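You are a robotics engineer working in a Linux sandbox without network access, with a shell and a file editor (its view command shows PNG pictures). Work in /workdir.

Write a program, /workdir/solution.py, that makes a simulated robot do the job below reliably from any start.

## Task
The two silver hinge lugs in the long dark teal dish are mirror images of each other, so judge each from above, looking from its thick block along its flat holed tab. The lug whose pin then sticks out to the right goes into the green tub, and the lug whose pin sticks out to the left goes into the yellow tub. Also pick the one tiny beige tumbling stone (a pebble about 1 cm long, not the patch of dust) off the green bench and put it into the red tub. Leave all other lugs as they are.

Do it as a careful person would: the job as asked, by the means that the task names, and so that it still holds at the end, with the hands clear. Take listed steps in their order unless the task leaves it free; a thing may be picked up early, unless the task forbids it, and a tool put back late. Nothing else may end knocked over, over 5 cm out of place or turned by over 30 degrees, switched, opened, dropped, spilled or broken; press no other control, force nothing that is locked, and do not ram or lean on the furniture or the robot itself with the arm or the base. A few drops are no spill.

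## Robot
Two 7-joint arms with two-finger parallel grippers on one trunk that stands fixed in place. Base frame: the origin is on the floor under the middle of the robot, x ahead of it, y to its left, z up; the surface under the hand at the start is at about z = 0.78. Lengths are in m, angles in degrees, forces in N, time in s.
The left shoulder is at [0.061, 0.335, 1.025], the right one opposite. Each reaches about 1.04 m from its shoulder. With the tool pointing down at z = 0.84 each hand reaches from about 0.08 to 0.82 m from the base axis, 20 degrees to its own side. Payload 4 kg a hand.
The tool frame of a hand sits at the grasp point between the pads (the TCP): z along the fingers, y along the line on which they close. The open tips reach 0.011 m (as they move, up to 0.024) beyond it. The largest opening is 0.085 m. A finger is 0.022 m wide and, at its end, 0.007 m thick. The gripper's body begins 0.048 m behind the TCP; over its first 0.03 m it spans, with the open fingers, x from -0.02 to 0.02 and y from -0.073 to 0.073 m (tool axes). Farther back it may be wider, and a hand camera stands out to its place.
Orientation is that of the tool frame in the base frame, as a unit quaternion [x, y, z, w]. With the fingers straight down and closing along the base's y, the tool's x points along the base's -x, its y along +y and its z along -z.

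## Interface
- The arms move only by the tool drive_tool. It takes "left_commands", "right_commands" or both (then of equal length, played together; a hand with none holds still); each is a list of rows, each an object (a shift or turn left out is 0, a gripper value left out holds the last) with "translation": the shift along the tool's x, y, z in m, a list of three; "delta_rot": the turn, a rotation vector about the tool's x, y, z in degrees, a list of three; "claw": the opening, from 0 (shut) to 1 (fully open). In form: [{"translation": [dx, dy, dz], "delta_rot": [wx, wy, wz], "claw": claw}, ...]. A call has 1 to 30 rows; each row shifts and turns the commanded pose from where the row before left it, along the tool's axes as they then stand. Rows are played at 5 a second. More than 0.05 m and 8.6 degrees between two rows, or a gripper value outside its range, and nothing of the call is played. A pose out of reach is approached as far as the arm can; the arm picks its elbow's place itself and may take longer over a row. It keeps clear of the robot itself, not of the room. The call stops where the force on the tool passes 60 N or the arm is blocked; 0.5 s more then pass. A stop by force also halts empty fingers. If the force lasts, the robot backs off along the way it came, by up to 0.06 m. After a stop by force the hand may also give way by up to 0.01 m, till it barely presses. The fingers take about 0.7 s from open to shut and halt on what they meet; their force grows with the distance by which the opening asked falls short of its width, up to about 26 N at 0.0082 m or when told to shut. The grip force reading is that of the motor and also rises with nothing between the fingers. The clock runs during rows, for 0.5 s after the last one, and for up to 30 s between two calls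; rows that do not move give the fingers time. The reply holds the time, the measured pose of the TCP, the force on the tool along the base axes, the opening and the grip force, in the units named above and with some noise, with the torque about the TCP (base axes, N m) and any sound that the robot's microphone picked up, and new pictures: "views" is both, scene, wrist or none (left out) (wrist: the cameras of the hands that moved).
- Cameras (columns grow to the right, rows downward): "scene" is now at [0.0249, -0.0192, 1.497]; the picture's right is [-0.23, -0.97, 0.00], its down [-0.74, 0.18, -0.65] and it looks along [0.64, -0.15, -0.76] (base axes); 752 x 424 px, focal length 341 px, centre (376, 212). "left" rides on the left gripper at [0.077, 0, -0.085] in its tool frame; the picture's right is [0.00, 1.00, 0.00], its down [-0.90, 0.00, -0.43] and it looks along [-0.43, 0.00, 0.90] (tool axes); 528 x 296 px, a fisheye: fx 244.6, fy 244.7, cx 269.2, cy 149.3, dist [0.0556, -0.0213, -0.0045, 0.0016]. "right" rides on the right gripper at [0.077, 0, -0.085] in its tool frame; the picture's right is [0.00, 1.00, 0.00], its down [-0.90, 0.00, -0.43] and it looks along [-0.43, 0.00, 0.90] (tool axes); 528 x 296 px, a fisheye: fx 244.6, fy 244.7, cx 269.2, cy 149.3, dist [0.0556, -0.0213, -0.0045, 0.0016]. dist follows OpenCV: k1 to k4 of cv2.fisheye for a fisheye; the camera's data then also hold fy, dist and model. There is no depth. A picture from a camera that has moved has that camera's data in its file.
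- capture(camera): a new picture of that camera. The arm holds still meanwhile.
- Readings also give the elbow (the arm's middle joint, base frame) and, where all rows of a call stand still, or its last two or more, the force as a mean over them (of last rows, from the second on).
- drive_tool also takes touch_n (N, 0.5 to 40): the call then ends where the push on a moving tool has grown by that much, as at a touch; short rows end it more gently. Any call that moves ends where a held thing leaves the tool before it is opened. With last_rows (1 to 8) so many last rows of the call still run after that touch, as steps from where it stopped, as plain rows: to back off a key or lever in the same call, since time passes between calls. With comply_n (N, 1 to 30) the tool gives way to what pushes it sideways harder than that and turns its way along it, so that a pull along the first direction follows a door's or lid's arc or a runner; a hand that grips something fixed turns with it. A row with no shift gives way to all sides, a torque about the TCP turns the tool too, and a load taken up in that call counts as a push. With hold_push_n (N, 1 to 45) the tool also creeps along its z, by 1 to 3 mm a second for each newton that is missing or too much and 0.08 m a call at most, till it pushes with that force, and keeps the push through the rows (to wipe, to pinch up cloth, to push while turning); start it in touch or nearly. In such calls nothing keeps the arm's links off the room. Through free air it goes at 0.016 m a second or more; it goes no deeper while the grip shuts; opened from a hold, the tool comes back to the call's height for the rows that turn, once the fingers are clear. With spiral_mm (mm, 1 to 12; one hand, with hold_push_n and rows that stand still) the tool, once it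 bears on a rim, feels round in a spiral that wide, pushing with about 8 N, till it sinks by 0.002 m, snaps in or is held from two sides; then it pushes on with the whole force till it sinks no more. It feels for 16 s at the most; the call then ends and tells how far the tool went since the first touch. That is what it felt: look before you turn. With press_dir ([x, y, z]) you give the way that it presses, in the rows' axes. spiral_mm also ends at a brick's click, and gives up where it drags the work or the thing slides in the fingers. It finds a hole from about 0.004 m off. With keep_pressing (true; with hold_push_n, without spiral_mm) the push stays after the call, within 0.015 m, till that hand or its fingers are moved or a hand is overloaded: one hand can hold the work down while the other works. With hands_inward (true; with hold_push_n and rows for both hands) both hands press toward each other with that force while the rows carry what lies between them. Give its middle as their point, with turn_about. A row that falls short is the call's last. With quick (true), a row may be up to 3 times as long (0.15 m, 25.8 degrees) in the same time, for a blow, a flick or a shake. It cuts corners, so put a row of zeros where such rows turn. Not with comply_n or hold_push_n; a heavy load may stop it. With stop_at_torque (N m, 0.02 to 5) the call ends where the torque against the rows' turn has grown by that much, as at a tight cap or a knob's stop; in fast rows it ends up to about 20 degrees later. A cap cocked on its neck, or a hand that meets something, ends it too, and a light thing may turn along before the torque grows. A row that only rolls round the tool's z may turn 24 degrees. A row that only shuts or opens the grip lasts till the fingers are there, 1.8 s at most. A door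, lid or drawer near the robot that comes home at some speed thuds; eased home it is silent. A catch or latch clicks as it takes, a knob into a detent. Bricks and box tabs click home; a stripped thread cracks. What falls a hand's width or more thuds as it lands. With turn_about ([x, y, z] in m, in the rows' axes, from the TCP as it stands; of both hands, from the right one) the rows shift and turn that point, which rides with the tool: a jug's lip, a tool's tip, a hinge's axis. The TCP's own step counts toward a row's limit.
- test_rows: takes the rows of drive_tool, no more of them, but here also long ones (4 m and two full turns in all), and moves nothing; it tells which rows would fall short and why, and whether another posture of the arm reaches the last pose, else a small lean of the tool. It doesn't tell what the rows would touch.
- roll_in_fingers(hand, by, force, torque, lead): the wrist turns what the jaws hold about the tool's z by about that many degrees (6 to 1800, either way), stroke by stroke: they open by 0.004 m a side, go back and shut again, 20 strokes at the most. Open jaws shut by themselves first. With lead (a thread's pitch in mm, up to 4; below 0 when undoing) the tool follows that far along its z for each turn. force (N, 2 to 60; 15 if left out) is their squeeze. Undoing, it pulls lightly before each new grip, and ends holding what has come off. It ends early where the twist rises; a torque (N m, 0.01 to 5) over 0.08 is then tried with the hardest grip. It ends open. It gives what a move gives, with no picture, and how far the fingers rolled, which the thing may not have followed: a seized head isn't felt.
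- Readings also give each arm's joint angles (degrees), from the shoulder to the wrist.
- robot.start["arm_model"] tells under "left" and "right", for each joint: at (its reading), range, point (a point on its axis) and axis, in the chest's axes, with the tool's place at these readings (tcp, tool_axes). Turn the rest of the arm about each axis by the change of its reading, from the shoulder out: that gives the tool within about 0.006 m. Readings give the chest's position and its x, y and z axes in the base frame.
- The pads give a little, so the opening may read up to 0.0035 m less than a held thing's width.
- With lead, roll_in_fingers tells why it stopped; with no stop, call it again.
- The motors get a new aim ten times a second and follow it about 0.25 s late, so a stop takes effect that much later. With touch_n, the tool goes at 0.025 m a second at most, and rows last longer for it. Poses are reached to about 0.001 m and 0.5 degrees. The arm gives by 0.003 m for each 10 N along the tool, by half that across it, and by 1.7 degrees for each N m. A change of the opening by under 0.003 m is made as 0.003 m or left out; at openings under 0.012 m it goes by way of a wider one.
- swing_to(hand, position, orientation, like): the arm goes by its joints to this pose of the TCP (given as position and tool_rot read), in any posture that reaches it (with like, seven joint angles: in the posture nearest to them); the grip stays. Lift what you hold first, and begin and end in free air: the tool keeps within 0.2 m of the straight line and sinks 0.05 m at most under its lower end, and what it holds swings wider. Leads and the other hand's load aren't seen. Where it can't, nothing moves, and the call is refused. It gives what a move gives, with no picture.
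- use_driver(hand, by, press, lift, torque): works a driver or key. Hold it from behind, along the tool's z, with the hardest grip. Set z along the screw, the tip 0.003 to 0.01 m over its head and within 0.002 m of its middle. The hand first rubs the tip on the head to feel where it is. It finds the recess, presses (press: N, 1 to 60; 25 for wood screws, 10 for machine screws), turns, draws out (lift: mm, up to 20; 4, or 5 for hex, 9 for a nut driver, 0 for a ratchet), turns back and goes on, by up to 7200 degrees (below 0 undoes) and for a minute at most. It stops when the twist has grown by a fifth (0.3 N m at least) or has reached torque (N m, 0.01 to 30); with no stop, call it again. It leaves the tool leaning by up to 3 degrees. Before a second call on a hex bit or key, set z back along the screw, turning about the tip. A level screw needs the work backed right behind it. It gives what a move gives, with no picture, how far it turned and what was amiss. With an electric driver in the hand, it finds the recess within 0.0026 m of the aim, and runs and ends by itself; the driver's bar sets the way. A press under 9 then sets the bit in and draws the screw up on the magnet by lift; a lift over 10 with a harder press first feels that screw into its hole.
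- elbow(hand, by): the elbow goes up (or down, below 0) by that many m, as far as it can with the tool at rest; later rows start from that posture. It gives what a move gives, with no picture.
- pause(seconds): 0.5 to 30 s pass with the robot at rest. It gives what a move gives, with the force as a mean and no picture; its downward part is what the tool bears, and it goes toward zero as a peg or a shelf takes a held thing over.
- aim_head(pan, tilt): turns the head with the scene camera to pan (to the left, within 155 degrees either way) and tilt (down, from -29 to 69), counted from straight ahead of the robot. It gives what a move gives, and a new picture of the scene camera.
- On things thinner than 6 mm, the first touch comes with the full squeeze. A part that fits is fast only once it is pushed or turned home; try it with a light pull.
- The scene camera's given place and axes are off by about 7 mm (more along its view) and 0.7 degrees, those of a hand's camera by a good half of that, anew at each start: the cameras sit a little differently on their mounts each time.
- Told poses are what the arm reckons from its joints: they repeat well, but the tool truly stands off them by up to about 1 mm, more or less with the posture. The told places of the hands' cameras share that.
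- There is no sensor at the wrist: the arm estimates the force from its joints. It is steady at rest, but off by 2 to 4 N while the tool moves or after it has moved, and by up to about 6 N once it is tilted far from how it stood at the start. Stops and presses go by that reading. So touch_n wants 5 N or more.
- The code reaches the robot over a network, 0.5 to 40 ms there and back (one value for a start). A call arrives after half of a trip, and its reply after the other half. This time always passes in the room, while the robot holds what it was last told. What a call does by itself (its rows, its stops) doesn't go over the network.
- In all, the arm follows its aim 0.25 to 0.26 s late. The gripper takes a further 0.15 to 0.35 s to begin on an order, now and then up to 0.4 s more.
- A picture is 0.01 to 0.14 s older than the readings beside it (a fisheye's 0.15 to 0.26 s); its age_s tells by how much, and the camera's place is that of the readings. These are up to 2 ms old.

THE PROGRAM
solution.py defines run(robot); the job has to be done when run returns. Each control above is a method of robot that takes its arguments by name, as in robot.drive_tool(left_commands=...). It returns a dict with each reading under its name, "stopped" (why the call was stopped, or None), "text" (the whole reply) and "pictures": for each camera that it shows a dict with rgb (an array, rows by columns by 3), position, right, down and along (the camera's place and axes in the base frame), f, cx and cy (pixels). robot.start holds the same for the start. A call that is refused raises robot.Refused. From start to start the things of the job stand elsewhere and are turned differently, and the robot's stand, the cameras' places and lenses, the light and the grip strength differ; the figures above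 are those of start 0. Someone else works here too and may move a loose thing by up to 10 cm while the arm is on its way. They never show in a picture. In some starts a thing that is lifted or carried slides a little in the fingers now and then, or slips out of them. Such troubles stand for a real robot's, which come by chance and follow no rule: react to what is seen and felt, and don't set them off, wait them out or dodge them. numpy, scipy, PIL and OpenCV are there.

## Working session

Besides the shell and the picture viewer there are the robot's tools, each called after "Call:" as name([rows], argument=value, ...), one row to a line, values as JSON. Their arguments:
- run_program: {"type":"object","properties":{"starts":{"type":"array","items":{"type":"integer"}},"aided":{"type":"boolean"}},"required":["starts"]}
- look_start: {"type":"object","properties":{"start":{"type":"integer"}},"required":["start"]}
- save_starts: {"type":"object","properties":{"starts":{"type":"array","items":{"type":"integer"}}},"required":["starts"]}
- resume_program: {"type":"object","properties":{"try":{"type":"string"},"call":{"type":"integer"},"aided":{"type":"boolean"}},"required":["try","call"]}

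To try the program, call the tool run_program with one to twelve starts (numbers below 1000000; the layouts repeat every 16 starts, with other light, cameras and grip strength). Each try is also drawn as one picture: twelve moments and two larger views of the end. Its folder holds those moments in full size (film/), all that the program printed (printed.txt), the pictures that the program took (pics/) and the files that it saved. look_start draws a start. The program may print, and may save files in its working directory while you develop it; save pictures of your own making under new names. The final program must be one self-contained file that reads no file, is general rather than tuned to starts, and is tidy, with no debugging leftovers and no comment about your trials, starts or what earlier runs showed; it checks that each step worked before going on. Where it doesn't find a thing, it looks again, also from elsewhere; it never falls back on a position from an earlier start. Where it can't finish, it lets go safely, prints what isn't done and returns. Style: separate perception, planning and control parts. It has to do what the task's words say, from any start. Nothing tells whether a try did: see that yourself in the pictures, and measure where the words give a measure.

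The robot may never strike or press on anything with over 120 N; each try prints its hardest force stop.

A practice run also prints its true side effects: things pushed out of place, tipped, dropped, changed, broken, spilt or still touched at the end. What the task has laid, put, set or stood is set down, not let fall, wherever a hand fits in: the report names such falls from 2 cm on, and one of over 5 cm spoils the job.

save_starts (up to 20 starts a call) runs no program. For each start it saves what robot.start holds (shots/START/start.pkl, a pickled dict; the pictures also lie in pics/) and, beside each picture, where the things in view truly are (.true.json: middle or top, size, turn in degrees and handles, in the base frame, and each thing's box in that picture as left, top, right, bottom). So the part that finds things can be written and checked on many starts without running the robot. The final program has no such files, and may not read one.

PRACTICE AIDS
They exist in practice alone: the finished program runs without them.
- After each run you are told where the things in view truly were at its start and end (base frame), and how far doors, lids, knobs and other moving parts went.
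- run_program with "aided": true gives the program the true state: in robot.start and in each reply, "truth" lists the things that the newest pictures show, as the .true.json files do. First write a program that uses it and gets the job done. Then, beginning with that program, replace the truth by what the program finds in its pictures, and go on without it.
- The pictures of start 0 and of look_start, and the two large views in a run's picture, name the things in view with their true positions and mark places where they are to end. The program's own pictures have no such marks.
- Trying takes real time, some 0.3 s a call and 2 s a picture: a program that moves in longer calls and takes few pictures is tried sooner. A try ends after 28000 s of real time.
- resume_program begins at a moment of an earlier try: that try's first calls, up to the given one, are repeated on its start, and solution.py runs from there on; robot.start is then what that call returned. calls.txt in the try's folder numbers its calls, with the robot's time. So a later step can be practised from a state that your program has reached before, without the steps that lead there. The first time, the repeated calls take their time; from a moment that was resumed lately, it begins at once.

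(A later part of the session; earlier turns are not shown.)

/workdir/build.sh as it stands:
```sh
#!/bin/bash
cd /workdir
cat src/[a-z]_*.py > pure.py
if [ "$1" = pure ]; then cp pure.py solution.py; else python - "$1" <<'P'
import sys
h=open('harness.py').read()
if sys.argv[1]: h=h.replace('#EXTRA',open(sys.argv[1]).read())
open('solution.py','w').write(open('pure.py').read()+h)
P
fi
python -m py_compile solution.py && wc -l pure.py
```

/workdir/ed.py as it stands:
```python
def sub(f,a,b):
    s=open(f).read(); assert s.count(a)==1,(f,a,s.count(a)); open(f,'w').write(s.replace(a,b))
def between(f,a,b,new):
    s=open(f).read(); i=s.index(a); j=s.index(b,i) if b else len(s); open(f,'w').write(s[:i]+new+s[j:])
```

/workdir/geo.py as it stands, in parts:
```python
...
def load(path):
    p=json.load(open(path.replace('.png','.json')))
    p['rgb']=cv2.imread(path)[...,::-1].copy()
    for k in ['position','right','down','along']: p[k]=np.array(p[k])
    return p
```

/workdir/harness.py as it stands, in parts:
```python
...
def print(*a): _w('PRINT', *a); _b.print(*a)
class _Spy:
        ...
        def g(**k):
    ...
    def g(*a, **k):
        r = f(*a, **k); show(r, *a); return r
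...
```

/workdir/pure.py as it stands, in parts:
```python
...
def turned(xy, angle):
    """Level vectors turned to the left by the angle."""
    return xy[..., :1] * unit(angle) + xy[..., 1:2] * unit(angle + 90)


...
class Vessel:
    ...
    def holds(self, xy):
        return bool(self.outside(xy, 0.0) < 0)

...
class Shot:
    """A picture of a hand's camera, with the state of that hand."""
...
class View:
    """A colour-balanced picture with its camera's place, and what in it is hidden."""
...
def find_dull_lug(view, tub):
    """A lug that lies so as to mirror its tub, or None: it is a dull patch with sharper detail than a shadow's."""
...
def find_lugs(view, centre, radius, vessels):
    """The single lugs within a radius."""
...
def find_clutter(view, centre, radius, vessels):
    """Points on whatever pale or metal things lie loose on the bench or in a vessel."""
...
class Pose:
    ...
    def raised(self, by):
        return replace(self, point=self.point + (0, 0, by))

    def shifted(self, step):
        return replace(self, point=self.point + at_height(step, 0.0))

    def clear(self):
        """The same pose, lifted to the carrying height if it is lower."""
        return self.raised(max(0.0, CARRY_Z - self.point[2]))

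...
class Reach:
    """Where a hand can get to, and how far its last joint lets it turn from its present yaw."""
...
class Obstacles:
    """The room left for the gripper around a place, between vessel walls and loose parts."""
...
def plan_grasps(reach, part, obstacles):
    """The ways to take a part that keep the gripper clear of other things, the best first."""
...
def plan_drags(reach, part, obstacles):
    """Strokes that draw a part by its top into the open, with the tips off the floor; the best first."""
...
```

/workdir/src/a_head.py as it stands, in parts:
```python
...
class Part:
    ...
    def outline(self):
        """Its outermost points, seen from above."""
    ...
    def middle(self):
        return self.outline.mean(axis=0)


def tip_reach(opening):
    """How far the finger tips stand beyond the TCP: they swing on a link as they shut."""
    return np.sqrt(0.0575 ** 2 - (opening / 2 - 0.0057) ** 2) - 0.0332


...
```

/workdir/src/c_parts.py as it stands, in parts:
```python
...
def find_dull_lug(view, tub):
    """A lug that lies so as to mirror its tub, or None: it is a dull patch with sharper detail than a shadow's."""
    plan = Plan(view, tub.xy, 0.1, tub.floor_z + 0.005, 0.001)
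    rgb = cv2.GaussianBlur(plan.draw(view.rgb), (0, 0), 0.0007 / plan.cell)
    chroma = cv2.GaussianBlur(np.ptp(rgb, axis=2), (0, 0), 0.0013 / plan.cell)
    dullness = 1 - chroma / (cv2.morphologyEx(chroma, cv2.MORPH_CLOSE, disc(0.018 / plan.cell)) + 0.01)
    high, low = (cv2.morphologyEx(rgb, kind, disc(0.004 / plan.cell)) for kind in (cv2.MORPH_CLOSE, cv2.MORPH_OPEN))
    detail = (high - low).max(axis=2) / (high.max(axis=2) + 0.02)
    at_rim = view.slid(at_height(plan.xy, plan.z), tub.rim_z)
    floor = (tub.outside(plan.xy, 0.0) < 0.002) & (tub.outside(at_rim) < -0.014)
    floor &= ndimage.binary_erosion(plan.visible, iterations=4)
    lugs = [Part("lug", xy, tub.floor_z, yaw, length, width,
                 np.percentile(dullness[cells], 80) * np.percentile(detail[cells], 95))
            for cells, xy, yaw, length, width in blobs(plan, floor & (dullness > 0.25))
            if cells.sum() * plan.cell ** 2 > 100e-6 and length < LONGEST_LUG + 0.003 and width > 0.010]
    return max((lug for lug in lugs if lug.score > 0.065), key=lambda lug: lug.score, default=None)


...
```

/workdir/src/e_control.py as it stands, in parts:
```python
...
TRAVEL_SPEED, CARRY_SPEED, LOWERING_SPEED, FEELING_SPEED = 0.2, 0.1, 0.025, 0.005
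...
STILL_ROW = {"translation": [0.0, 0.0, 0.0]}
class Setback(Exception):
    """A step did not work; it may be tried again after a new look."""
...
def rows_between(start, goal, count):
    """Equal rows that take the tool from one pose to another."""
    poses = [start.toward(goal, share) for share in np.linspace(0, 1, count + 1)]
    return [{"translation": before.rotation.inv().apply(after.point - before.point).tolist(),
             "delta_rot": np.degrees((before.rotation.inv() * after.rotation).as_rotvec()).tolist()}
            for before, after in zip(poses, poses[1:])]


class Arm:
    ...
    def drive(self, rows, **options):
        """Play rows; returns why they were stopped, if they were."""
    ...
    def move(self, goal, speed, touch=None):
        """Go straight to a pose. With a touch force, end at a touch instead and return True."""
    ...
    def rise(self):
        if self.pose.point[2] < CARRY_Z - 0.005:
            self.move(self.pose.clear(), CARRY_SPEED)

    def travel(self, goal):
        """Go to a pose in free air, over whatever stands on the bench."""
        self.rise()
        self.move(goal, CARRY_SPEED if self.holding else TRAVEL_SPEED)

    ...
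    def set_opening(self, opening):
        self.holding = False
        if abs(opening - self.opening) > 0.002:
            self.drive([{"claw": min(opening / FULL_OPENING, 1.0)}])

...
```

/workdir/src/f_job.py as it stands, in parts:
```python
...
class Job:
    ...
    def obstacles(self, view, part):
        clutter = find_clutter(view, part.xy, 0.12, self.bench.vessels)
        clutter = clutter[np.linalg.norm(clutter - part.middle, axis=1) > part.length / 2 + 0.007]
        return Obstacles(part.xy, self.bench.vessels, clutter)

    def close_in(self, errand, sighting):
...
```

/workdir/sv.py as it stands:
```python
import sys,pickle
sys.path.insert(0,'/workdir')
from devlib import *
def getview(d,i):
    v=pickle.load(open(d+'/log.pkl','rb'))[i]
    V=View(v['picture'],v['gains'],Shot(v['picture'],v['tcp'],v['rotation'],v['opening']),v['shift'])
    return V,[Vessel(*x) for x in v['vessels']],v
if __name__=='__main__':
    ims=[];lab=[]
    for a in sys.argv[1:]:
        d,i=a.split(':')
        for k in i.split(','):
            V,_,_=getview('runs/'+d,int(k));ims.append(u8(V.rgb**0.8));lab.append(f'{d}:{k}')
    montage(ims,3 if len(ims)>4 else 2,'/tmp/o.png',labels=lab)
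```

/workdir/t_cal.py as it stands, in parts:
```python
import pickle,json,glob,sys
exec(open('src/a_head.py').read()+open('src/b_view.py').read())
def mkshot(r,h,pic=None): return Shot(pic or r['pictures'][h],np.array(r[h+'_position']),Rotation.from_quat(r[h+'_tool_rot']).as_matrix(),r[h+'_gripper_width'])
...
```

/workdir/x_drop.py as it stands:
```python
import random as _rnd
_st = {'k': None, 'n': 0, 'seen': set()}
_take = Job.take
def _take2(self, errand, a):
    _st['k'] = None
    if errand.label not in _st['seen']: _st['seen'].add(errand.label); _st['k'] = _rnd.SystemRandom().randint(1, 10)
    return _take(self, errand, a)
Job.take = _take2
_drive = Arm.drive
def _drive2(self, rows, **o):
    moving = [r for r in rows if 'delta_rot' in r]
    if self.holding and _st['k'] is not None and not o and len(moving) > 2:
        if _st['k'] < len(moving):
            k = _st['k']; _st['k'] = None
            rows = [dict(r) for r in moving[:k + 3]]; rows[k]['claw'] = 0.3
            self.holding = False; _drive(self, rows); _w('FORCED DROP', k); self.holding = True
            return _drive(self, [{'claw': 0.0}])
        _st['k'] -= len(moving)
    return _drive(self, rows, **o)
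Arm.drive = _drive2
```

View /workdir/runs/024_start211/film.png

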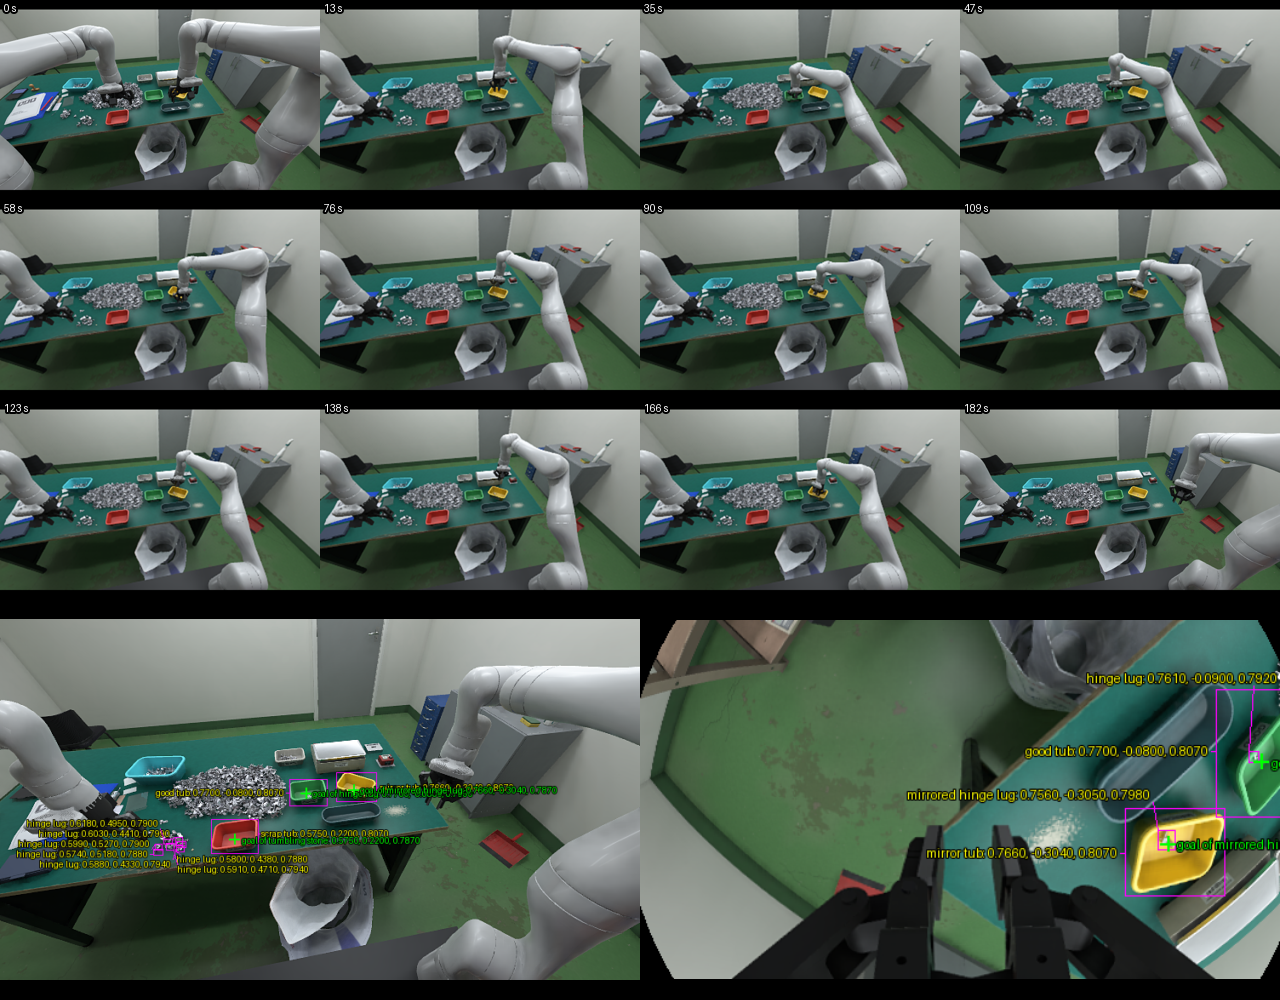

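```bash
cd /workdir && python sv.py 024_start211:1,7,8,9; cut -c1-150 runs/022_start57/out.txt | sed 's/stopped in row/row/; s/(right hand): the force.*//' | tail -32
```

```text
   found lug (0.7362 -0.0960 0.784) yaw -37 28x21 s0.93 right
  drive r 5 None t 36.5 [0.7459, -0.1012, 0.8847] w 0.0221 F [0.4, 0.1, 2.3] j7 152.5  
VIEW 1 [ 0.736 -0.096] yaw 0 lean 9 gre (0.719 -0.083) 90 f0.83 d6 | yel (0.719 -0.261) 91 f0.86 d13
   found lug (0.7383 -0.0962 0.784) yaw -38 28x21 s0.93 right
   plan_grasps 97 best [ 0.7285 -0.0965  0.8092] yaw -23 [13. -5.] open 0.034 cost 6.05 clear 0.008
  drive r 1 None t 38.5 [0.7457, -0.1011, 0.8845] w 0.0339 F [0.4, 0.2, 2.0] j7 152.5  
  drive r 7 None t 40.5 [0.7285, -0.0963, 0.8849] w 0.0339 F [0.5, -0.5, 1.4] j7 123.0  
  drive r 14 9 t 43.8 [0.728, -0.0965, 0.8155] w 0.0339 F [0.5, 0.2, 1.9] j7 120.2  
  drive r 14 5 t 47.0 [0.7285, -0.0958, 0.8097] w 0.0339 F [0.7, -0.1, 2.1] j7 119.8 row 13 
   felt 0.0005
  drive r 3 None t 48.1 [0.7286, -0.0963, 0.8114] w 0.0339 F [0.3, 0.0, 1.1] j7 119.8  
  drive r 1 None t 49.2 [0.7286, -0.0964, 0.8114] w 0.0216 F [0.4, 0.0, 1.6] j7 119.3  
  drive r 6 None t 51.0 [0.7284, -0.0962, 0.8851] w 0.0211 F [0.2, -0.7, 2.7] j7 122.4  
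   plan_set_downs 44 best [ 0.7169 -0.0835  0.8094] yaw -8 [6. 2.]
  drive r 6 None t 53.0 [0.7168, -0.0835, 0.8846] w 0.0211 F [-0.6, 1.0, 2.8] j7 142.5  
VIEW 2 [ 0.719 -0.083] yaw -8 lean 6 gre (0.716 -0.080) 89 f0.85 d5 | yel (0.716 -0.258) 91 f0.87 d17
   plan_set_downs 44 best [ 0.7139 -0.0812  0.8094] yaw -8 [6. 2.]
  drive r 3 None t 54.5 [0.7143, -0.0816, 0.8848] w 0.0211 F [-0.8, 0.8, 2.6] j7 142.1  
  drive r 13 9 t 57.6 [0.7138, -0.0814, 0.8222] w 0.0211 F [-0.4, -0.2, 2.9] j7 140.6  
  drive r 20 5 t 61.3 [0.7142, -0.0804, 0.8113] w 0.0208 F [0.0, -0.1, 3.6] j7 140.1 row 16 
  drive r 3 None t 62.4 [0.7131, -0.0805, 0.8153] w 0.0208 F [-0.3, 0.2, 2.7] j7 140.1  
  drive r 13 5 t 64.8 [0.7145, -0.0805, 0.8113] w 0.0208 F [-0.2, 0.0, 2.9] j7 140.1 row 9 
   felt 0.0019
  drive r 3 None t 66.0 [0.7145, -0.0801, 0.8113] w 0.0208 F [-0.2, 0.1, 2.7] j7 140.1  
  drive r 1 None t 67.1 [0.7144, -0.0806, 0.8116] w 0.0317 F [0.0, 0.1, 2.3] j7 140.4  
  drive r 6 None t 68.9 [0.7134, -0.081, 0.8852] w 0.0317 F [0.8, 0.5, 2.5] j7 142.0  
  drive r 3 None t 70.1 [0.7254, -0.0896, 0.8854] w 0.0317 F [1.2, 0.1, 1.8] j7 142.2  
  drive r 1 None t 71.2 [0.7254, -0.0896, 0.8853] w 0.0216 F [1.2, 0.2, 1.8] j7 142.2  
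VIEW 3 [ 0.716 -0.08 ] yaw -8 lean 9 gre (0.717 -0.081) 89 f0.86 d5 | yel (0.717 -0.257) 91 f0.85 d17
   found lug (0.7181 -0.0743 0.784) yaw -8 28x21 s0.95 right
  drive r 14 None t 74.9 [0.4193, -0.4196, 1.0493] w 0.0216 F [1.8, -0.2, 2.1] j7 172.9  
PRINT Done: right lug into the green tub
```

View /tmp/o.png

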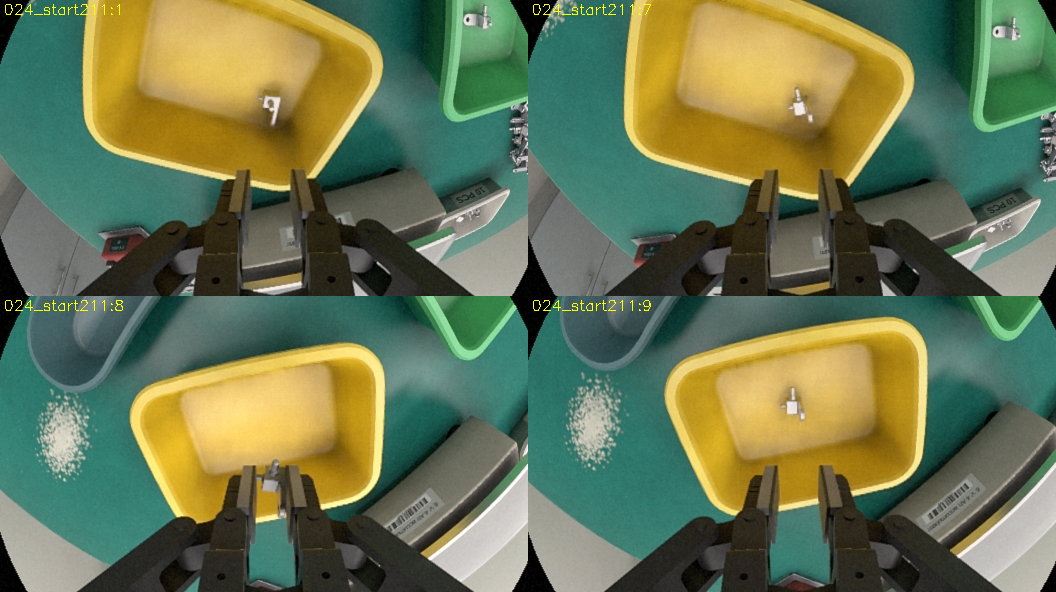

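```bash
cd /workdir && python - <<'E'
from ed import *
e='src/e_control.py'
between(e,'    def stroke(self',None,'''    def drag(self, stroke):
        """Press the tips on what lies under them and draw it along, for as long as they stay off the floor."""
        self.move(stroke.pose, FEELING_SPEED, touch=5)
        for _ in range(4):
            if self.pose.point[2] > stroke.pose.point[2] + 0.001:
                rows = rows_between(self.pose, self.pose.shifted(stroke.step / 4), 3)
                self.drive([STILL_ROW] * 2 + rows, hold_push_n=7)

    def stroke(self, stroke):
        """Go down with shut fingers and gently draw a part or a vessel aside."""
        self.set_opening(0.0)
        self.travel(stroke.pose.clear())
        if self.move(stroke.pose.raised(stroke.leeway), LOWERING_SPEED, touch=9):
            raise Setback("a finger met something on the way down")
        if stroke.vessel:
            self.move(stroke.pose.shifted(stroke.step), LOWERING_SPEED, touch=9)
        else:
            self.drag(stroke)
        self.rise()


''')
E
./build.sh x_res.py
cat > /tmp/show.sh <<'E'
#!/bin/bash
cd /workdir; cut -c1-${W:-150} runs/$1/out.txt | sed 's/stopped in row/row/; s/(\(right\|left\) hand): the force.*//; s/j7 [-0-9.]*//; s/np.float64//; s/array//g'
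E
chmod +x /tmp/show.sh; cat > /tmp/tr.py <<'E'
import pickle,sys
names=sys.argv[2].split(',');last=None
for i,v in enumerate(pickle.load(open(f'/workdir/runs/{sys.argv[1]}/log.pkl','rb'))):
    s=[(t['name'][:8],t['centre'],t['yaw'],t['tilt']) for t in v['truth'] if t['name'] in names and (t['name']!='hinge lug' or t['centre'][1]<-0.02)]
    if s!=last: print(i,s)
    last=s
E
```

```text
1416 pure.py
```

Call:
resume_program(try="021_start211", call=58, aided=true)

```text
start 211: the program ran to its end; ended at 139 s after 50 calls; force stops 0; side effects: lug mirror was dropped, not set down; mirrored hinge lug was let fall 17 cm into its place; picture: runs/025_start211/film.png
truly, at the start (base frame, m): hinge lug middle [0.605, -0.22, 0.792], turned -90.0 degrees; good tub middle [0.77, -0.08, 0.807], turned -90.0 degrees; mirrored hinge lug middle [0.615, -0.28, 0.792], turned -90.0 degrees; mirror tub middle [0.766, -0.304, 0.807], turned -127.0 degrees; scrap tub middle [0.575, 0.22, 0.807], turned -90.0 degrees; dark teal weighing dish middle [0.61, -0.24, 0.802], turned -90.0 degrees; hinge lug middle [0.69, 0.087, 0.808], turned 80.0 degrees; hinge lug middle [0.679, 0.13, 0.793], turned -19.0 degrees; hinge lug middle [0.675, 0.148, 0.798], turned -35.0 degrees; hinge lug middle [0.689, 0.118, 0.8], turned 131.0 degrees; hinge lug middle [0.688, 0.061, 0.808], turned 158.0 degrees; hinge lug middle [0.676, 0.16, 0.788], turned -56.0 degrees; hinge lug middle [0.68, 0.076, 0.781], turned 114.0 degrees; hinge lug middle [0.694, 0.064, 0.802], turned 34.0 degrees; hinge lug middle [0.686, 0.118, 0.79], turned -140.0 degrees; hinge lug middle [0.712, 0.095, 0.803], turned 97.0 degrees
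truly, at the end (base frame, m): good tub middle [0.77, -0.08, 0.807], turned -90.0 degrees; mirrored hinge lug middle [0.756, -0.304, 0.794], turned -34.0 degrees; mirror tub middle [0.766, -0.304, 0.807], turned -127.0 degrees; scrap tub middle [0.575, 0.22, 0.807], turned -90.0 degrees; hinge lug middle [0.603, 0.441, 0.799], turned -160.0 degrees; hinge lug middle [0.58, 0.438, 0.788], turned 67.0 degrees; hinge lug middle [0.584, 0.447, 0.792], turned -84.0 degrees; hinge lug middle [0.588, 0.433, 0.794], turned 135.0 degrees; hinge lug middle [0.591, 0.471, 0.794], turned 119.0 degrees; hinge lug middle [0.617, 0.457, 0.807], turned 88.0 degrees; hinge lug middle [0.574, 0.518, 0.788], turned -108.0 degrees; hinge lug middle [0.606, 0.463, 0.788], turned 98.0 degrees; hinge lug middle [0.599, 0.498, 0.79], turned 70.0 degrees; hinge lug middle [0.627, 0.448, 0.793], turned 38.0 degrees; hinge lug middle [0.622, 0.468, 0.783], turned 34.0 degrees; hinge lug middle [0.599, 0.527, 0.79], turned 64.0 degrees
truly, parts that move: count key slides from 0 (shut) to 5 (open) mm: -0 at the start, -0 to -0 on the way, -0 at the end; reset key slides from 0 (shut) to 5 (open) mm: -0 at the start, -0 to -0 on the way, -0 at the end
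left lug: the fingers had no room, so the lug was drawn aside
Done: set left lug down in the yellow tub
```

```bash
/tmp/show.sh 025_start211 | sed -n '8,75p'; python /tmp/tr.py 025_start211 "mirrored hinge lug,mirror tub"
```

```text
   plan_grasps 0
   plan_drags 4 [(([ 0.721, -0.323,  0.812]), -30, ([ 8., -8.]), ([0.03 , 0.011]), (0.004))]
   plan_shifts []
  drive r 1 None t 79.7 [0.7633, -0.3405, 0.8848] w 0.0 F [0.2, -0.8, -0.2]   
  drive r 4 None t 81.0 [0.7208, -0.3229, 0.8851] w 0.0 F [0.3, 0.0, 0.3]   
  drive r 10 9 t 83.5 [0.7207, -0.3228, 0.8359] w 0.0 F [0.8, 0.2, -0.1]   
  drive r 24 5 t 87.1 [0.7203, -0.3229, 0.8263] w 0.0 F [0.4, 1.0, -1.0]  row 15 
  drive r 5 None t 88.6 [0.7285, -0.3206, 0.8259] w 0.0 F [-4.5, 0.4, 4.6]   
  drive r 5 None t 90.2 [0.7369, -0.316, 0.8231] w 0.0 F [-0.8, 1.8, 3.3]   
  drive r 5 None t 91.7 [0.7441, -0.3164, 0.8159] w 0.0 F [0.5, -1.1, 0.1]   
  drive r 5 None t 93.2 [0.7528, -0.3163, 0.8091] w 0.0 F [-4.5, -1.5, 6.8]   
  drive r 6 None t 95.0 [0.7539, -0.3151, 0.8806] w 0.0 F [-0.7, -0.7, 0.2]   
  drive r 3 None t 96.1 [0.7526, -0.3163, 0.8853] w 0.0 F [-0.1, 0.0, -1.0]   
PRINT left lug: the fingers had no room, so the lug was drawn aside
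  drive r 6 None t 97.9 [0.7419, -0.3241, 0.9894] w 0.0 F [0.9, -1.2, -0.9]   
  drive r 1 None t 99.0 [0.7419, -0.3242, 0.9896] w 0.022 F [1.9, -0.8, -1.4]   
VIEW 2 [ 0.75  -0.317] yaw -15 lean 9 gre (0.766 -0.080) 90 f0.87 d12 | yel (0.762 -0.306) 53 f0.89 d5
   found lug (0.6256 -0.4128 0.780) yaw 168 20x13 s0.57 None | lug (0.7418 -0.3384 0.784) yaw -179 35x22 s0.27 None
  drive r 5 None t 101.5 [0.7546, -0.3455, 0.8845] w 0.022 F [0.5, -1.3, -0.6]   
VIEW 3 [ 0.742 -0.338] yaw -15 lean 6 gre (0.768 -0.084) 87 f0.44 d46 | yel (0.761 -0.306) 54 f0.92 d6
   found lug (0.7419 -0.3379 0.784) yaw 177 35x21 s0.32 None
   plan_grasps 9 best [ 0.7487 -0.3336  0.8099] yaw 12 [ 2. -8.] open 0.042 cost 12.84 clear 0.003
  drive r 1 None t 104.2 [0.7547, -0.3454, 0.8848] w 0.0422 F [0.4, -1.2, -0.5]   
  drive r 8 None t 106.5 [0.7484, -0.3331, 0.8846] w 0.0422 F [0.5, -0.4, 0.1]   
  drive r 14 9 t 109.9 [0.7483, -0.3333, 0.8154] w 0.0422 F [-0.6, -0.9, 1.2]   
  drive r 13 5 t 112.9 [0.7481, -0.3339, 0.8092] w 0.0422 F [-0.7, -1.3, 0.2]  row 12 
   felt -0.0007
  drive r 3 None t 114.0 [0.7488, -0.3342, 0.8113] w 0.0422 F [-0.7, -1.2, -0.7]   
  drive r 1 None t 115.4 [0.7486, -0.3337, 0.8125] w 0.0125 F [0.0, -1.0, 0.2]   
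  drive r 6 None t 117.1 [0.7487, -0.3342, 0.8846] w 0.0122 F [-0.2, 0.1, -1.2]   
   plan_set_downs 72 best [ 0.7588 -0.3057  0.8096] yaw -18 [6. 0.]
  drive r 8 None t 119.5 [0.759, -0.3054, 0.8856] w 0.0122 F [0.4, -1.5, -0.8]   
VIEW 4 [ 0.761 -0.306] yaw -18 lean 6 gre (0.768 -0.080) 87 f0.80 d20 | yel (0.761 -0.304) 54 f0.92 d6
   plan_set_downs 72 best [ 0.759  -0.3042  0.8099] yaw -33 [6. 0.]
  drive r 5 None t 121.5 [0.7592, -0.3045, 0.8847] w 0.0122 F [1.5, 0.7, -1.0]   
  drive r 13 9 t 124.7 [0.7593, -0.3043, 0.8219] w 0.0122 F [1.1, -0.6, -0.6]   
  drive r 19 5 t 127.2 [0.7586, -0.3048, 0.8168] w 0.0122 F [0.8, -0.8, 1.3]  row 10 
  drive r 3 None t 128.3 [0.7584, -0.3047, 0.8206] w 0.0122 F [1.2, -0.1, -0.7]   
  drive r 18 5 t 130.6 [0.7585, -0.3044, 0.8168] w 0.0122 F [0.8, -0.8, 1.1]  row 8 
   felt 0.0069
  drive r 3 None t 131.7 [0.7586, -0.3044, 0.8168] w 0.0122 F [0.9, -1.0, 0.6]   
  drive r 1 None t 132.8 [0.7585, -0.3049, 0.8168] w 0.0232 F [1.6, -1.3, 0.4]   
  drive r 6 None t 134.6 [0.7587, -0.3042, 0.8855] w 0.0232 F [0.4, -0.3, -0.3]   
  drive r 3 None t 135.8 [0.771, -0.3183, 0.8848] w 0.0232 F [0.7, -1.7, -1.3]   
VIEW 5 [ 0.761 -0.304] yaw -33 lean 6 yel (0.762 -0.304) 54 f0.91 d5
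   found lug (0.7567 -0.3012 0.784) yaw 170 26x16 s0.66 None
  drive r 13 None t 139.4 [0.4199, -0.4198, 1.0492] w 0.0232 F [0.5, -0.1, -2.1]   
PRINT Done: set left lug down in the yellow tub
0 [('mirrored', [0.724, -0.325, 0.786], 14.0, 144), ('mirror t', [0.766, -0.304, 0.807], -127.0, 0)]
1 [('mirrored', [0.725, -0.328, 0.786], 18.0, 143), ('mirror t', [0.766, -0.304, 0.807], -127.0, 0)]
2 [('mirrored', [0.745, -0.339, 0.794], -22.0, 90), ('mirror t', [0.766, -0.304, 0.807], -127.0, 0)]
4 [('mirrored', [0.756, -0.306, 0.864], -19.0, 92), ('mirror t', [0.766, -0.304, 0.807], -127.0, 0)]
5 [('mirrored', [0.756, -0.304, 0.794], -34.0, 90), ('mirror t', [0.766, -0.304, 0.807], -127.0, 0)]
```

```bash
cd /workdir && /tmp/show.sh 025_start211 | sed -n '1,7p'; grep "left the tool" runs/021_start211/out.txt | cut -c1-260; cat > solution.py <<'E'
from PIL import Image
def run(robot):
    s=robot.start
    print(s['text'][:900])
    for i in range(2):
        r=robot.capture(camera='right')
        Image.fromarray(r['pictures']['right']['rgb']).save(f'p{i}.png')
        print(r['time_s'],[(t['centre'],t['tilt']) for t in r['truth'] if t['name']=='mirrored hinge lug'])
        r=robot.pause(seconds=1.5)
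        print(r['right_gripper_width'],r['right_gripper_force'],r.get('sound'))
E
```

```text
  drive r 5 None t 72.5 [0.7359, -0.3129, 0.9905] w 0.0099 F [1.2, -0.9, -1.3]   
  drive r 1 None t 73.6 [0.7359, -0.3129, 0.9905] w 0.022 F [1.1, -0.7, -1.0]   
VIEW 0 [ 0.736 -0.3  ] yaw -30 lean 6 gre (0.768 -0.082) 89 f0.91 d10 | yel (0.761 -0.305) 54 f0.88 d4
   found lug (0.7219 -0.3096 0.784) yaw -152 29x20 s0.11 None
  drive r 5 None t 76.2 [0.7633, -0.3406, 0.8845] w 0.022 F [0.4, -0.9, -0.1]   
VIEW 1 [ 0.722 -0.31 ] yaw -30 lean 6 yel (0.762 -0.305) 53 f0.90 d5
   found lug (0.7200 -0.3281 0.784) yaw -166 38x30 s0.10 None
  drive r 10 None t 70.2 [0.7359, -0.2996, 0.8842] w 0.0 F [-0.5, -1.8, -0.5] j7 136.0 stopped in row 7 (right hand): the held thing left the tool; the commanded  
```

Call:
resume_program(try="021_start211", call=58, aided=true)

```text
start 211: the program crashed; ended at 71 s after 1 calls; force stops 0; side effects: lug mirror is still touched; picture: runs/026_start211/film.png
truly, at the start (base frame, m): hinge lug middle [0.605, -0.22, 0.792], turned -90.0 degrees; good tub middle [0.77, -0.08, 0.807], turned -90.0 degrees; mirrored hinge lug middle [0.615, -0.28, 0.792], turned -90.0 degrees; mirror tub middle [0.766, -0.304, 0.807], turned -127.0 degrees; scrap tub middle [0.575, 0.22, 0.807], turned -90.0 degrees; dark teal weighing dish middle [0.61, -0.24, 0.802], turned -90.0 degrees; hinge lug middle [0.69, 0.087, 0.808], turned 80.0 degrees; hinge lug middle [0.679, 0.13, 0.793], turned -19.0 degrees; hinge lug middle [0.675, 0.148, 0.798], turned -35.0 degrees; hinge lug middle [0.689, 0.118, 0.8], turned 131.0 degrees; hinge lug middle [0.688, 0.061, 0.808], turned 158.0 degrees; hinge lug middle [0.676, 0.16, 0.788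], turned -56.0 degrees; hinge lug middle [0.68, 0.076, 0.781], turned 114.0 degrees; hinge lug middle [0.694, 0.064, 0.802], turned 34.0 degrees; hinge lug middle [0.686, 0.118, 0.79], turned -140.0 degrees; hinge lug middle [0.712, 0.095, 0.803], turned 97.0 degrees
truly, at the end (base frame, m): hinge lug middle [0.761, -0.09, 0.792], turned -93.0 degrees; good tub middle [0.77, -0.08, 0.807], turned -90.0 degrees; mirrored hinge lug middle [0.762, -0.316, 0.863], turned -122.0 degrees; mirror tub middle [0.766, -0.304, 0.807], turned -127.0 degrees; scrap tub middle [0.575, 0.22, 0.807], turned -90.0 degrees; dark teal weighing dish middle [0.61, -0.24, 0.802], turned -90.0 degrees; bench counting scale middle [1.031, -0.27, 0.832], turned 90.0 degrees; count key middle [0.948, -0.516, 0.826], slid to -0.0 (shut 0.0, open 0.005); hinge lug middle [0.603, 0.441, 0.799], turned -160.0 degrees; hinge lug middle [0.58, 0.438, 0.788], turned 67.0 degrees; hinge lug middle [0.584, 0.447, 0.792], turned -84.0 degrees; tub tally counter middle [0.96, -0.53, 0.801], turned -90.0 degrees; reset key middle [0.948, -0.548, 0.826], slid to -0.0 (shut 0.0, open 0.005); hinge lug middle [0.588, 0.433, 0.794], turned 135.0 degrees; hinge lug middle [0.591, 0.471, 0.794], turned 119.0 degrees; hinge lug middle [0.617, 0.457, 0.807], turned 88.0 degrees
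truly, parts that move: count key slides from 0 (shut) to 5 (open) mm: -0 at the start, -0 to -0 on the way, -0 at the end; reset key slides from 0 (shut) to 5 (open) mm: -0 at the start, -0 to -0 on the way, -0 at the end
time_s: 70.9
left_position: [0.4201, 0.4203, 1.05]
left_tool_rot: [0.0, 1.0, 0.0, 0.0]
left_wrist_force: [1.8, -0.3, -0.1]
left_mean force: [1.81, -0.32, -0.17]
left_torque: [0.27, 0.2, 0.22]
left_gripper_width: 0.0851
left_gripper_force: 0.1
left_joint angles: [-62.2, 19.2, -64.4, 94.2, 17.7, 77.8, 175.3]
left_elbow: [0.1139, 0.452, 1.424]
right_position: [0.7593, -0.3062, 0.8841]
right_tool_rot: [0.276, 0.96, 0.016, 0.051]
right_wrist_force: [-0.3, -2.3, -0.1]
right_mean force: [-0.03, -2.05, -0.13]
right_torque: [0.43, -0.04, 0.11]
right_gripper_width: 0.0099
right_gripper_force: 20.5
right_joint angles: [-7.9, 61.7, -34.1, 41.0, 31.1, 77.0, 133.9]
right_elbow: [0.4251, -0.387, 1.2268]
right joints allow a turn about the tool's z of: [330.0, -40.0]
chest position: [-0.0, 0.0001, 1.0247]
chest axes: [[1.0, 0.0, 0.0], [0.0, 1.0, 0.0], [0.0, 0.0, 1.0]]
head pan, tilt: [-10.1, 45.1]
Traceback (most recent call last):
  File "solution.py", line 8, in run
    print(r['time_s'],[(t['centre'],t['tilt']) for t in r['truth'] if t['name']=='mirrored hinge lug'])
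          ~^^^^^^^^^^
KeyError: 'time_s'
```

```bash
cd /workdir && cat runs/0*/out.txt | grep -o " w [0-9.e-]*" | awk '$2<0.005{print $2}' | sort -g | uniq -c | tr '\n' ';'; echo; grep -h "left the tool" runs/0*/out.txt | grep -o " w [0-9.e-]*" | sort | uniq -c; grep -c "left the tool" runs/0{09,10,15,21}*/out.txt | grep -v ":0"
```

```text
     17 ;    312 0.0;      4 0.0027;     16 0.0029;      8 0.003;      1 0.0033;
      6  w 0.0
runs/009_start25/out.txt:1
runs/010_start32/out.txt:1
runs/021_start201/out.txt:1
runs/021_start210/out.txt:1
runs/021_start211/out.txt:1
```

```bash
cd /workdir && ./build.sh x_drop.py && python /tmp/tr.py 020_start77 "hinge lug,mirrored hinge lug" | head -4; cat > /tmp/g.py <<'E'
import sys,time
sys.path.insert(0,'/workdir')
from sv import *
L=pickle.load(open('runs/020_start77/log.pkl','rb'))
for i in range(4,14):
    V,ves,v=getview('runs/020_start77',i);D=[x for x in ves if x.name=='dish'][0]
    Ps=find_lugs(V,D.xy,0.1,ves)
    print(i,v['tcp'].round(2),[(P.xy.round(3).tolist(),round(P.yaw),round(P.length*1e3),round(P.score,2),P.pin) for P in Ps])
    if i in(5,6):
      for P in Ps:
        cl=find_clutter(V,P.xy,0.12,ves);cl=cl[np.linalg.norm(cl-P.middle,axis=1)>P.length/2+0.007]
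        O=Obstacles(P.xy,ves,cl);R=Reach('right',0,-170,170);G=plan_grasps(R,P,O);Dr=plan_drags(R,P,O)
        print('   ',len(G),[(g.pose.point.round(3),round(g.pose.yaw),g.opening) for g in G[:1]],len(Dr),[(s.pose.point.round(3),s.step.round(3)) for s in Dr[:1]])
E
python /tmp/g.py; python sv.py 020_start77:4,5
cat > /tmp/fl.py <<'E'
import sys,glob
sys.path.insert(0,'/workdir')
from sv import *
from multiprocessing import Pool
def job(d):
    out=[];L=pickle.load(open(d+'/log.pkl','rb'));n=0;done=set()
    for i,v in enumerate(L):
        key=(tuple(v['tcp'].round(2)),len(v['truth']))
        if key in done or v['opening']<0.018: continue
        done.add(key)
        V=View(v['picture'],v['gains'],Shot(v['picture'],v['tcp'],v['rotation'],v['opening']),v['shift'])
        for T in [Vessel(*x) for x in v['vessels'] if x[0]!='dish' and x[4]<0.012]:
            if np.linalg.norm(T.xy-v['xy'])>0.3: continue
            n+=1;P=find_dull_lug(V,T)
            ever=[t['centre'] for w in L for t in w['truth'] if 'lug' in t['name'] and T.holds(np.array(t['centre'][:2]))]
            if P and not any(np.linalg.norm(P.xy-c[:2])<0.016 for c in ever): out.append((d[5:],i,T.name,P.xy.round(3).tolist(),round(P.score,3)))
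    return n,out
ds=[d[9:] for d in sorted(glob.glob('/workdir/runs/01[056]*')+glob.glob('/workdir/runs/02[01]*')+glob.glob('/workdir/runs/009*'))]
with Pool(2) as p: R=p.map(job,ds)
print(sum(r[0] for r in R));[print(o) for r in R for o in r[1]]
E
python /tmp/fl.py | tail -30
```

```text
1416 pure.py
0 [('hinge lu', [0.605, -0.22, 0.792], -90.0, 0), ('mirrored', [0.615, -0.28, 0.792], -90.0, 0)]
4 [('hinge lu', [0.619, -0.262, 0.792], 68.0, 0), ('mirrored', [0.623, -0.296, 0.792], -119.0, 0)]
44 [('hinge lu', [0.589, -0.257, 0.792], 82.0, 0), ('mirrored', [0.601, -0.289, 0.792], -105.0, 0)]
4 [ 0.68 -0.17  0.99] [([0.61, -0.267], 66, 28, 0.9, 'right'), ([0.621, -0.285], -117, 28, 0.83, 'left')]
5 [ 0.65 -0.29  0.88] [([0.611, -0.268], 68, 28, 0.96, 'right'), ([0.622, -0.285], -119, 28, 0.94, 'left')]
    32 [(array([ 0.604, -0.265,  0.811]), -22, 0.022)] 1167 [(array([ 0.616, -0.263,  0.811]), array([-0.006,  0.032]))]
    0 [] 475 [(array([ 0.622, -0.293,  0.811]), array([-0.016, -0.028]))]
6 [ 0.62 -0.06  0.99] [([0.609, -0.267], 64, 28, 0.86, 'right'), ([0.621, -0.285], -114, 28, 0.78, 'left')]
    31 [(array([ 0.606, -0.266,  0.811]), -26, 0.022)] 1222 [(array([ 0.615, -0.263,  0.811]), array([-0.006,  0.032]))]
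    0 [] 590 [(array([ 0.621, -0.293,  0.811]), array([-0.011, -0.03 ]))]
7 [ 0.73 -0.27  0.99] []
8 [ 0.73 -0.13  0.99] [([0.612, -0.266], 65, 28, 0.87, 'right'), ([0.622, -0.285], -116, 28, 0.77, 'left')]
9 [ 0.64 -0.31  0.89] [([0.612, -0.268], 66, 28, 0.94, 'right'), ([0.623, -0.286], -118, 28, 0.83, 'left')]
10 [ 0.57 -0.26  0.99] [([0.612, -0.268], 67, 28, 0.92, 'right'), ([0.622, -0.286], -116, 28, 0.8, 'left')]
11 [ 0.68 -0.17  0.99] [([0.611, -0.267], 68, 28, 0.92, 'right'), ([0.621, -0.285], -116, 28, 0.79, 'left')]
12 [ 0.57 -0.12  0.99] [([0.609, -0.267], 65, 28, 0.89, 'right'), ([0.62, -0.285], -117, 28, 0.77, 'left')]
13 [ 0.76 -0.21  0.99] []
1795
('009_start22', 0, 'green tub', [0.796, -0.185], np.float32(0.065))
('010_start39', 67, 'red tub', [0.573, 0.274], np.float32(0.099))
('010_start39', 68, 'red tub', [0.575, 0.275], np.float32(0.07))
('010_start39', 72, 'red tub', [0.574, 0.274], np.float32(0.094))
('010_start39', 74, 'red tub', [0.577, 0.274], np.float32(0.08))
('015_start42', 13, 'green tub', [0.781, -0.124], np.float32(0.322))
('016_start48', 21, 'red tub', [0.65, 0.117], np.float32(0.15))
('016_start48', 22, 'red tub', [0.654, 0.118], np.float32(0.131))
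('016_start48', 23, 'red tub', [0.652, 0.119], np.float32(0.172))
('016_start48', 24, 'red tub', [0.653, 0.121], np.float32(0.129))
('020_start79', 11, 'green tub', [0.783, -0.109], np.float32(0.195))
('021_start202', 13, 'green tub', [0.768, -0.119], np.float32(0.191))
```

View /tmp/o.png

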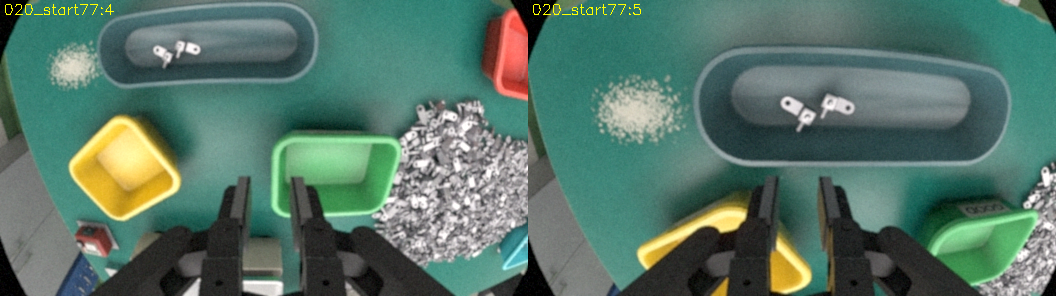

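```bash
cd /workdir && python sv.py 015_start42:13 020_start79:11 021_start202:13 010_start39:67 016_start48:21 009_start22:0; cat > /tmp/cl.py <<'E'
import sys,glob
sys.path.insert(0,'/workdir')
from sv import *
from multiprocessing import Pool
def job(d):
    out=[];L=pickle.load(open(d+'/log.pkl','rb'))
    for i,v in enumerate(L):
        if v['opening']<0.018 or v['tcp'][2]>0.9: continue
        V=View(v['picture'],v['gains'],Shot(v['picture'],v['tcp'],v['rotation'],v['opening']),v['shift']);ves=[Vessel(*x) for x in v['vessels']]
        for P in (find_lugs if v['hand']=='right' else find_stones)(V,v['xy'],0.02,ves)[:1]:
            cl=find_clutter(V,P.xy,0.12,ves);cl=cl[np.linalg.norm(cl-P.middle,axis=1)<P.length/2+0.007]
            lo=turned(cl-P.xy,-P.yaw);co=turned(P.outline-P.xy,-P.yaw)
            ex=np.maximum(co.min(0)-lo,lo-co.max(0)).max(initial=0)
            out.append((round(ex*1e3,1),d[5:],i,P.kind,P.pin))
    return out
ds=[d[9:] for d in sorted(glob.glob('/workdir/runs/01[05]*')+glob.glob('/workdir/runs/021*')+glob.glob('/workdir/runs/009*'))]
with Pool(2) as p: R=sum(p.map(job,ds),[])
print(len(R),np.percentile([r[0] for r in R],[50,90,99]),sorted(R,key=lambda r:-r[0])[:8])
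E
python /tmp/cl.py
```

```text
335 [0.5  2.66 6.5 ] [(np.float64(10.4), '015_start46', 11, 'lug', 'left'), (np.float64(9.9), '015_start46', 13, 'lug', 'left'), (np.float64(6.6), '015_start46', 31, 'stone', None), (np.float64(6.5), '015_start46', 21, 'stone', None), (np.float64(6.5), '015_start46', 23, 'stone', None), (np.float64(6.5), '015_start46', 25, 'stone', None), (np.float64(6.5), '015_start46', 33, 'stone', None), (np.float64(6.4), '015_start46', 27, 'stone', None)]
```

View /tmp/o.png

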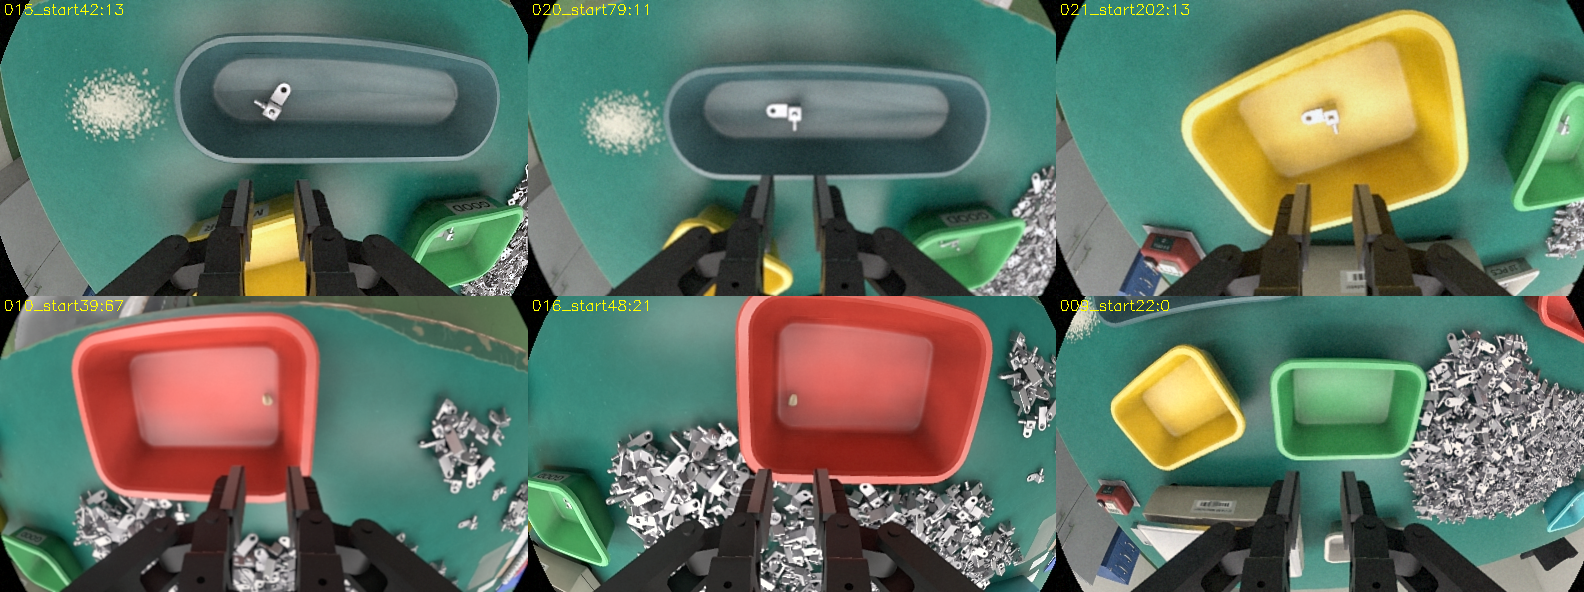

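```bash
cd /workdir && python - <<'E'
from ed import *
sub('src/c_parts.py','lug.score > 0.065','lug.score > 0.07')
sub('src/a_head.py','''        return self.outline.mean(axis=0)
''','''        return self.outline.mean(axis=0)

    def covers(self, xy, margin):
        """Which places lie within a margin of the rectangle around it."""
        local, corners = turned(xy, -self.yaw), turned(self.outline, -self.yaw)
        return np.all((local > corners.min(axis=0) - margin) & (local < corners.max(axis=0) + margin), axis=-1)
''')
sub('src/f_job.py','''        clutter = clutter[np.linalg.norm(clutter - part.middle, axis=1) > part.length / 2 + 0.007]
        return Obstacles(part.xy, self.bench.vessels, clutter)
''','''        return Obstacles(part.xy, self.bench.vessels, clutter[~part.covers(clutter, 0.005)])
''')
E
./build.sh x_drop.py
```

```text
1420 pure.py
```

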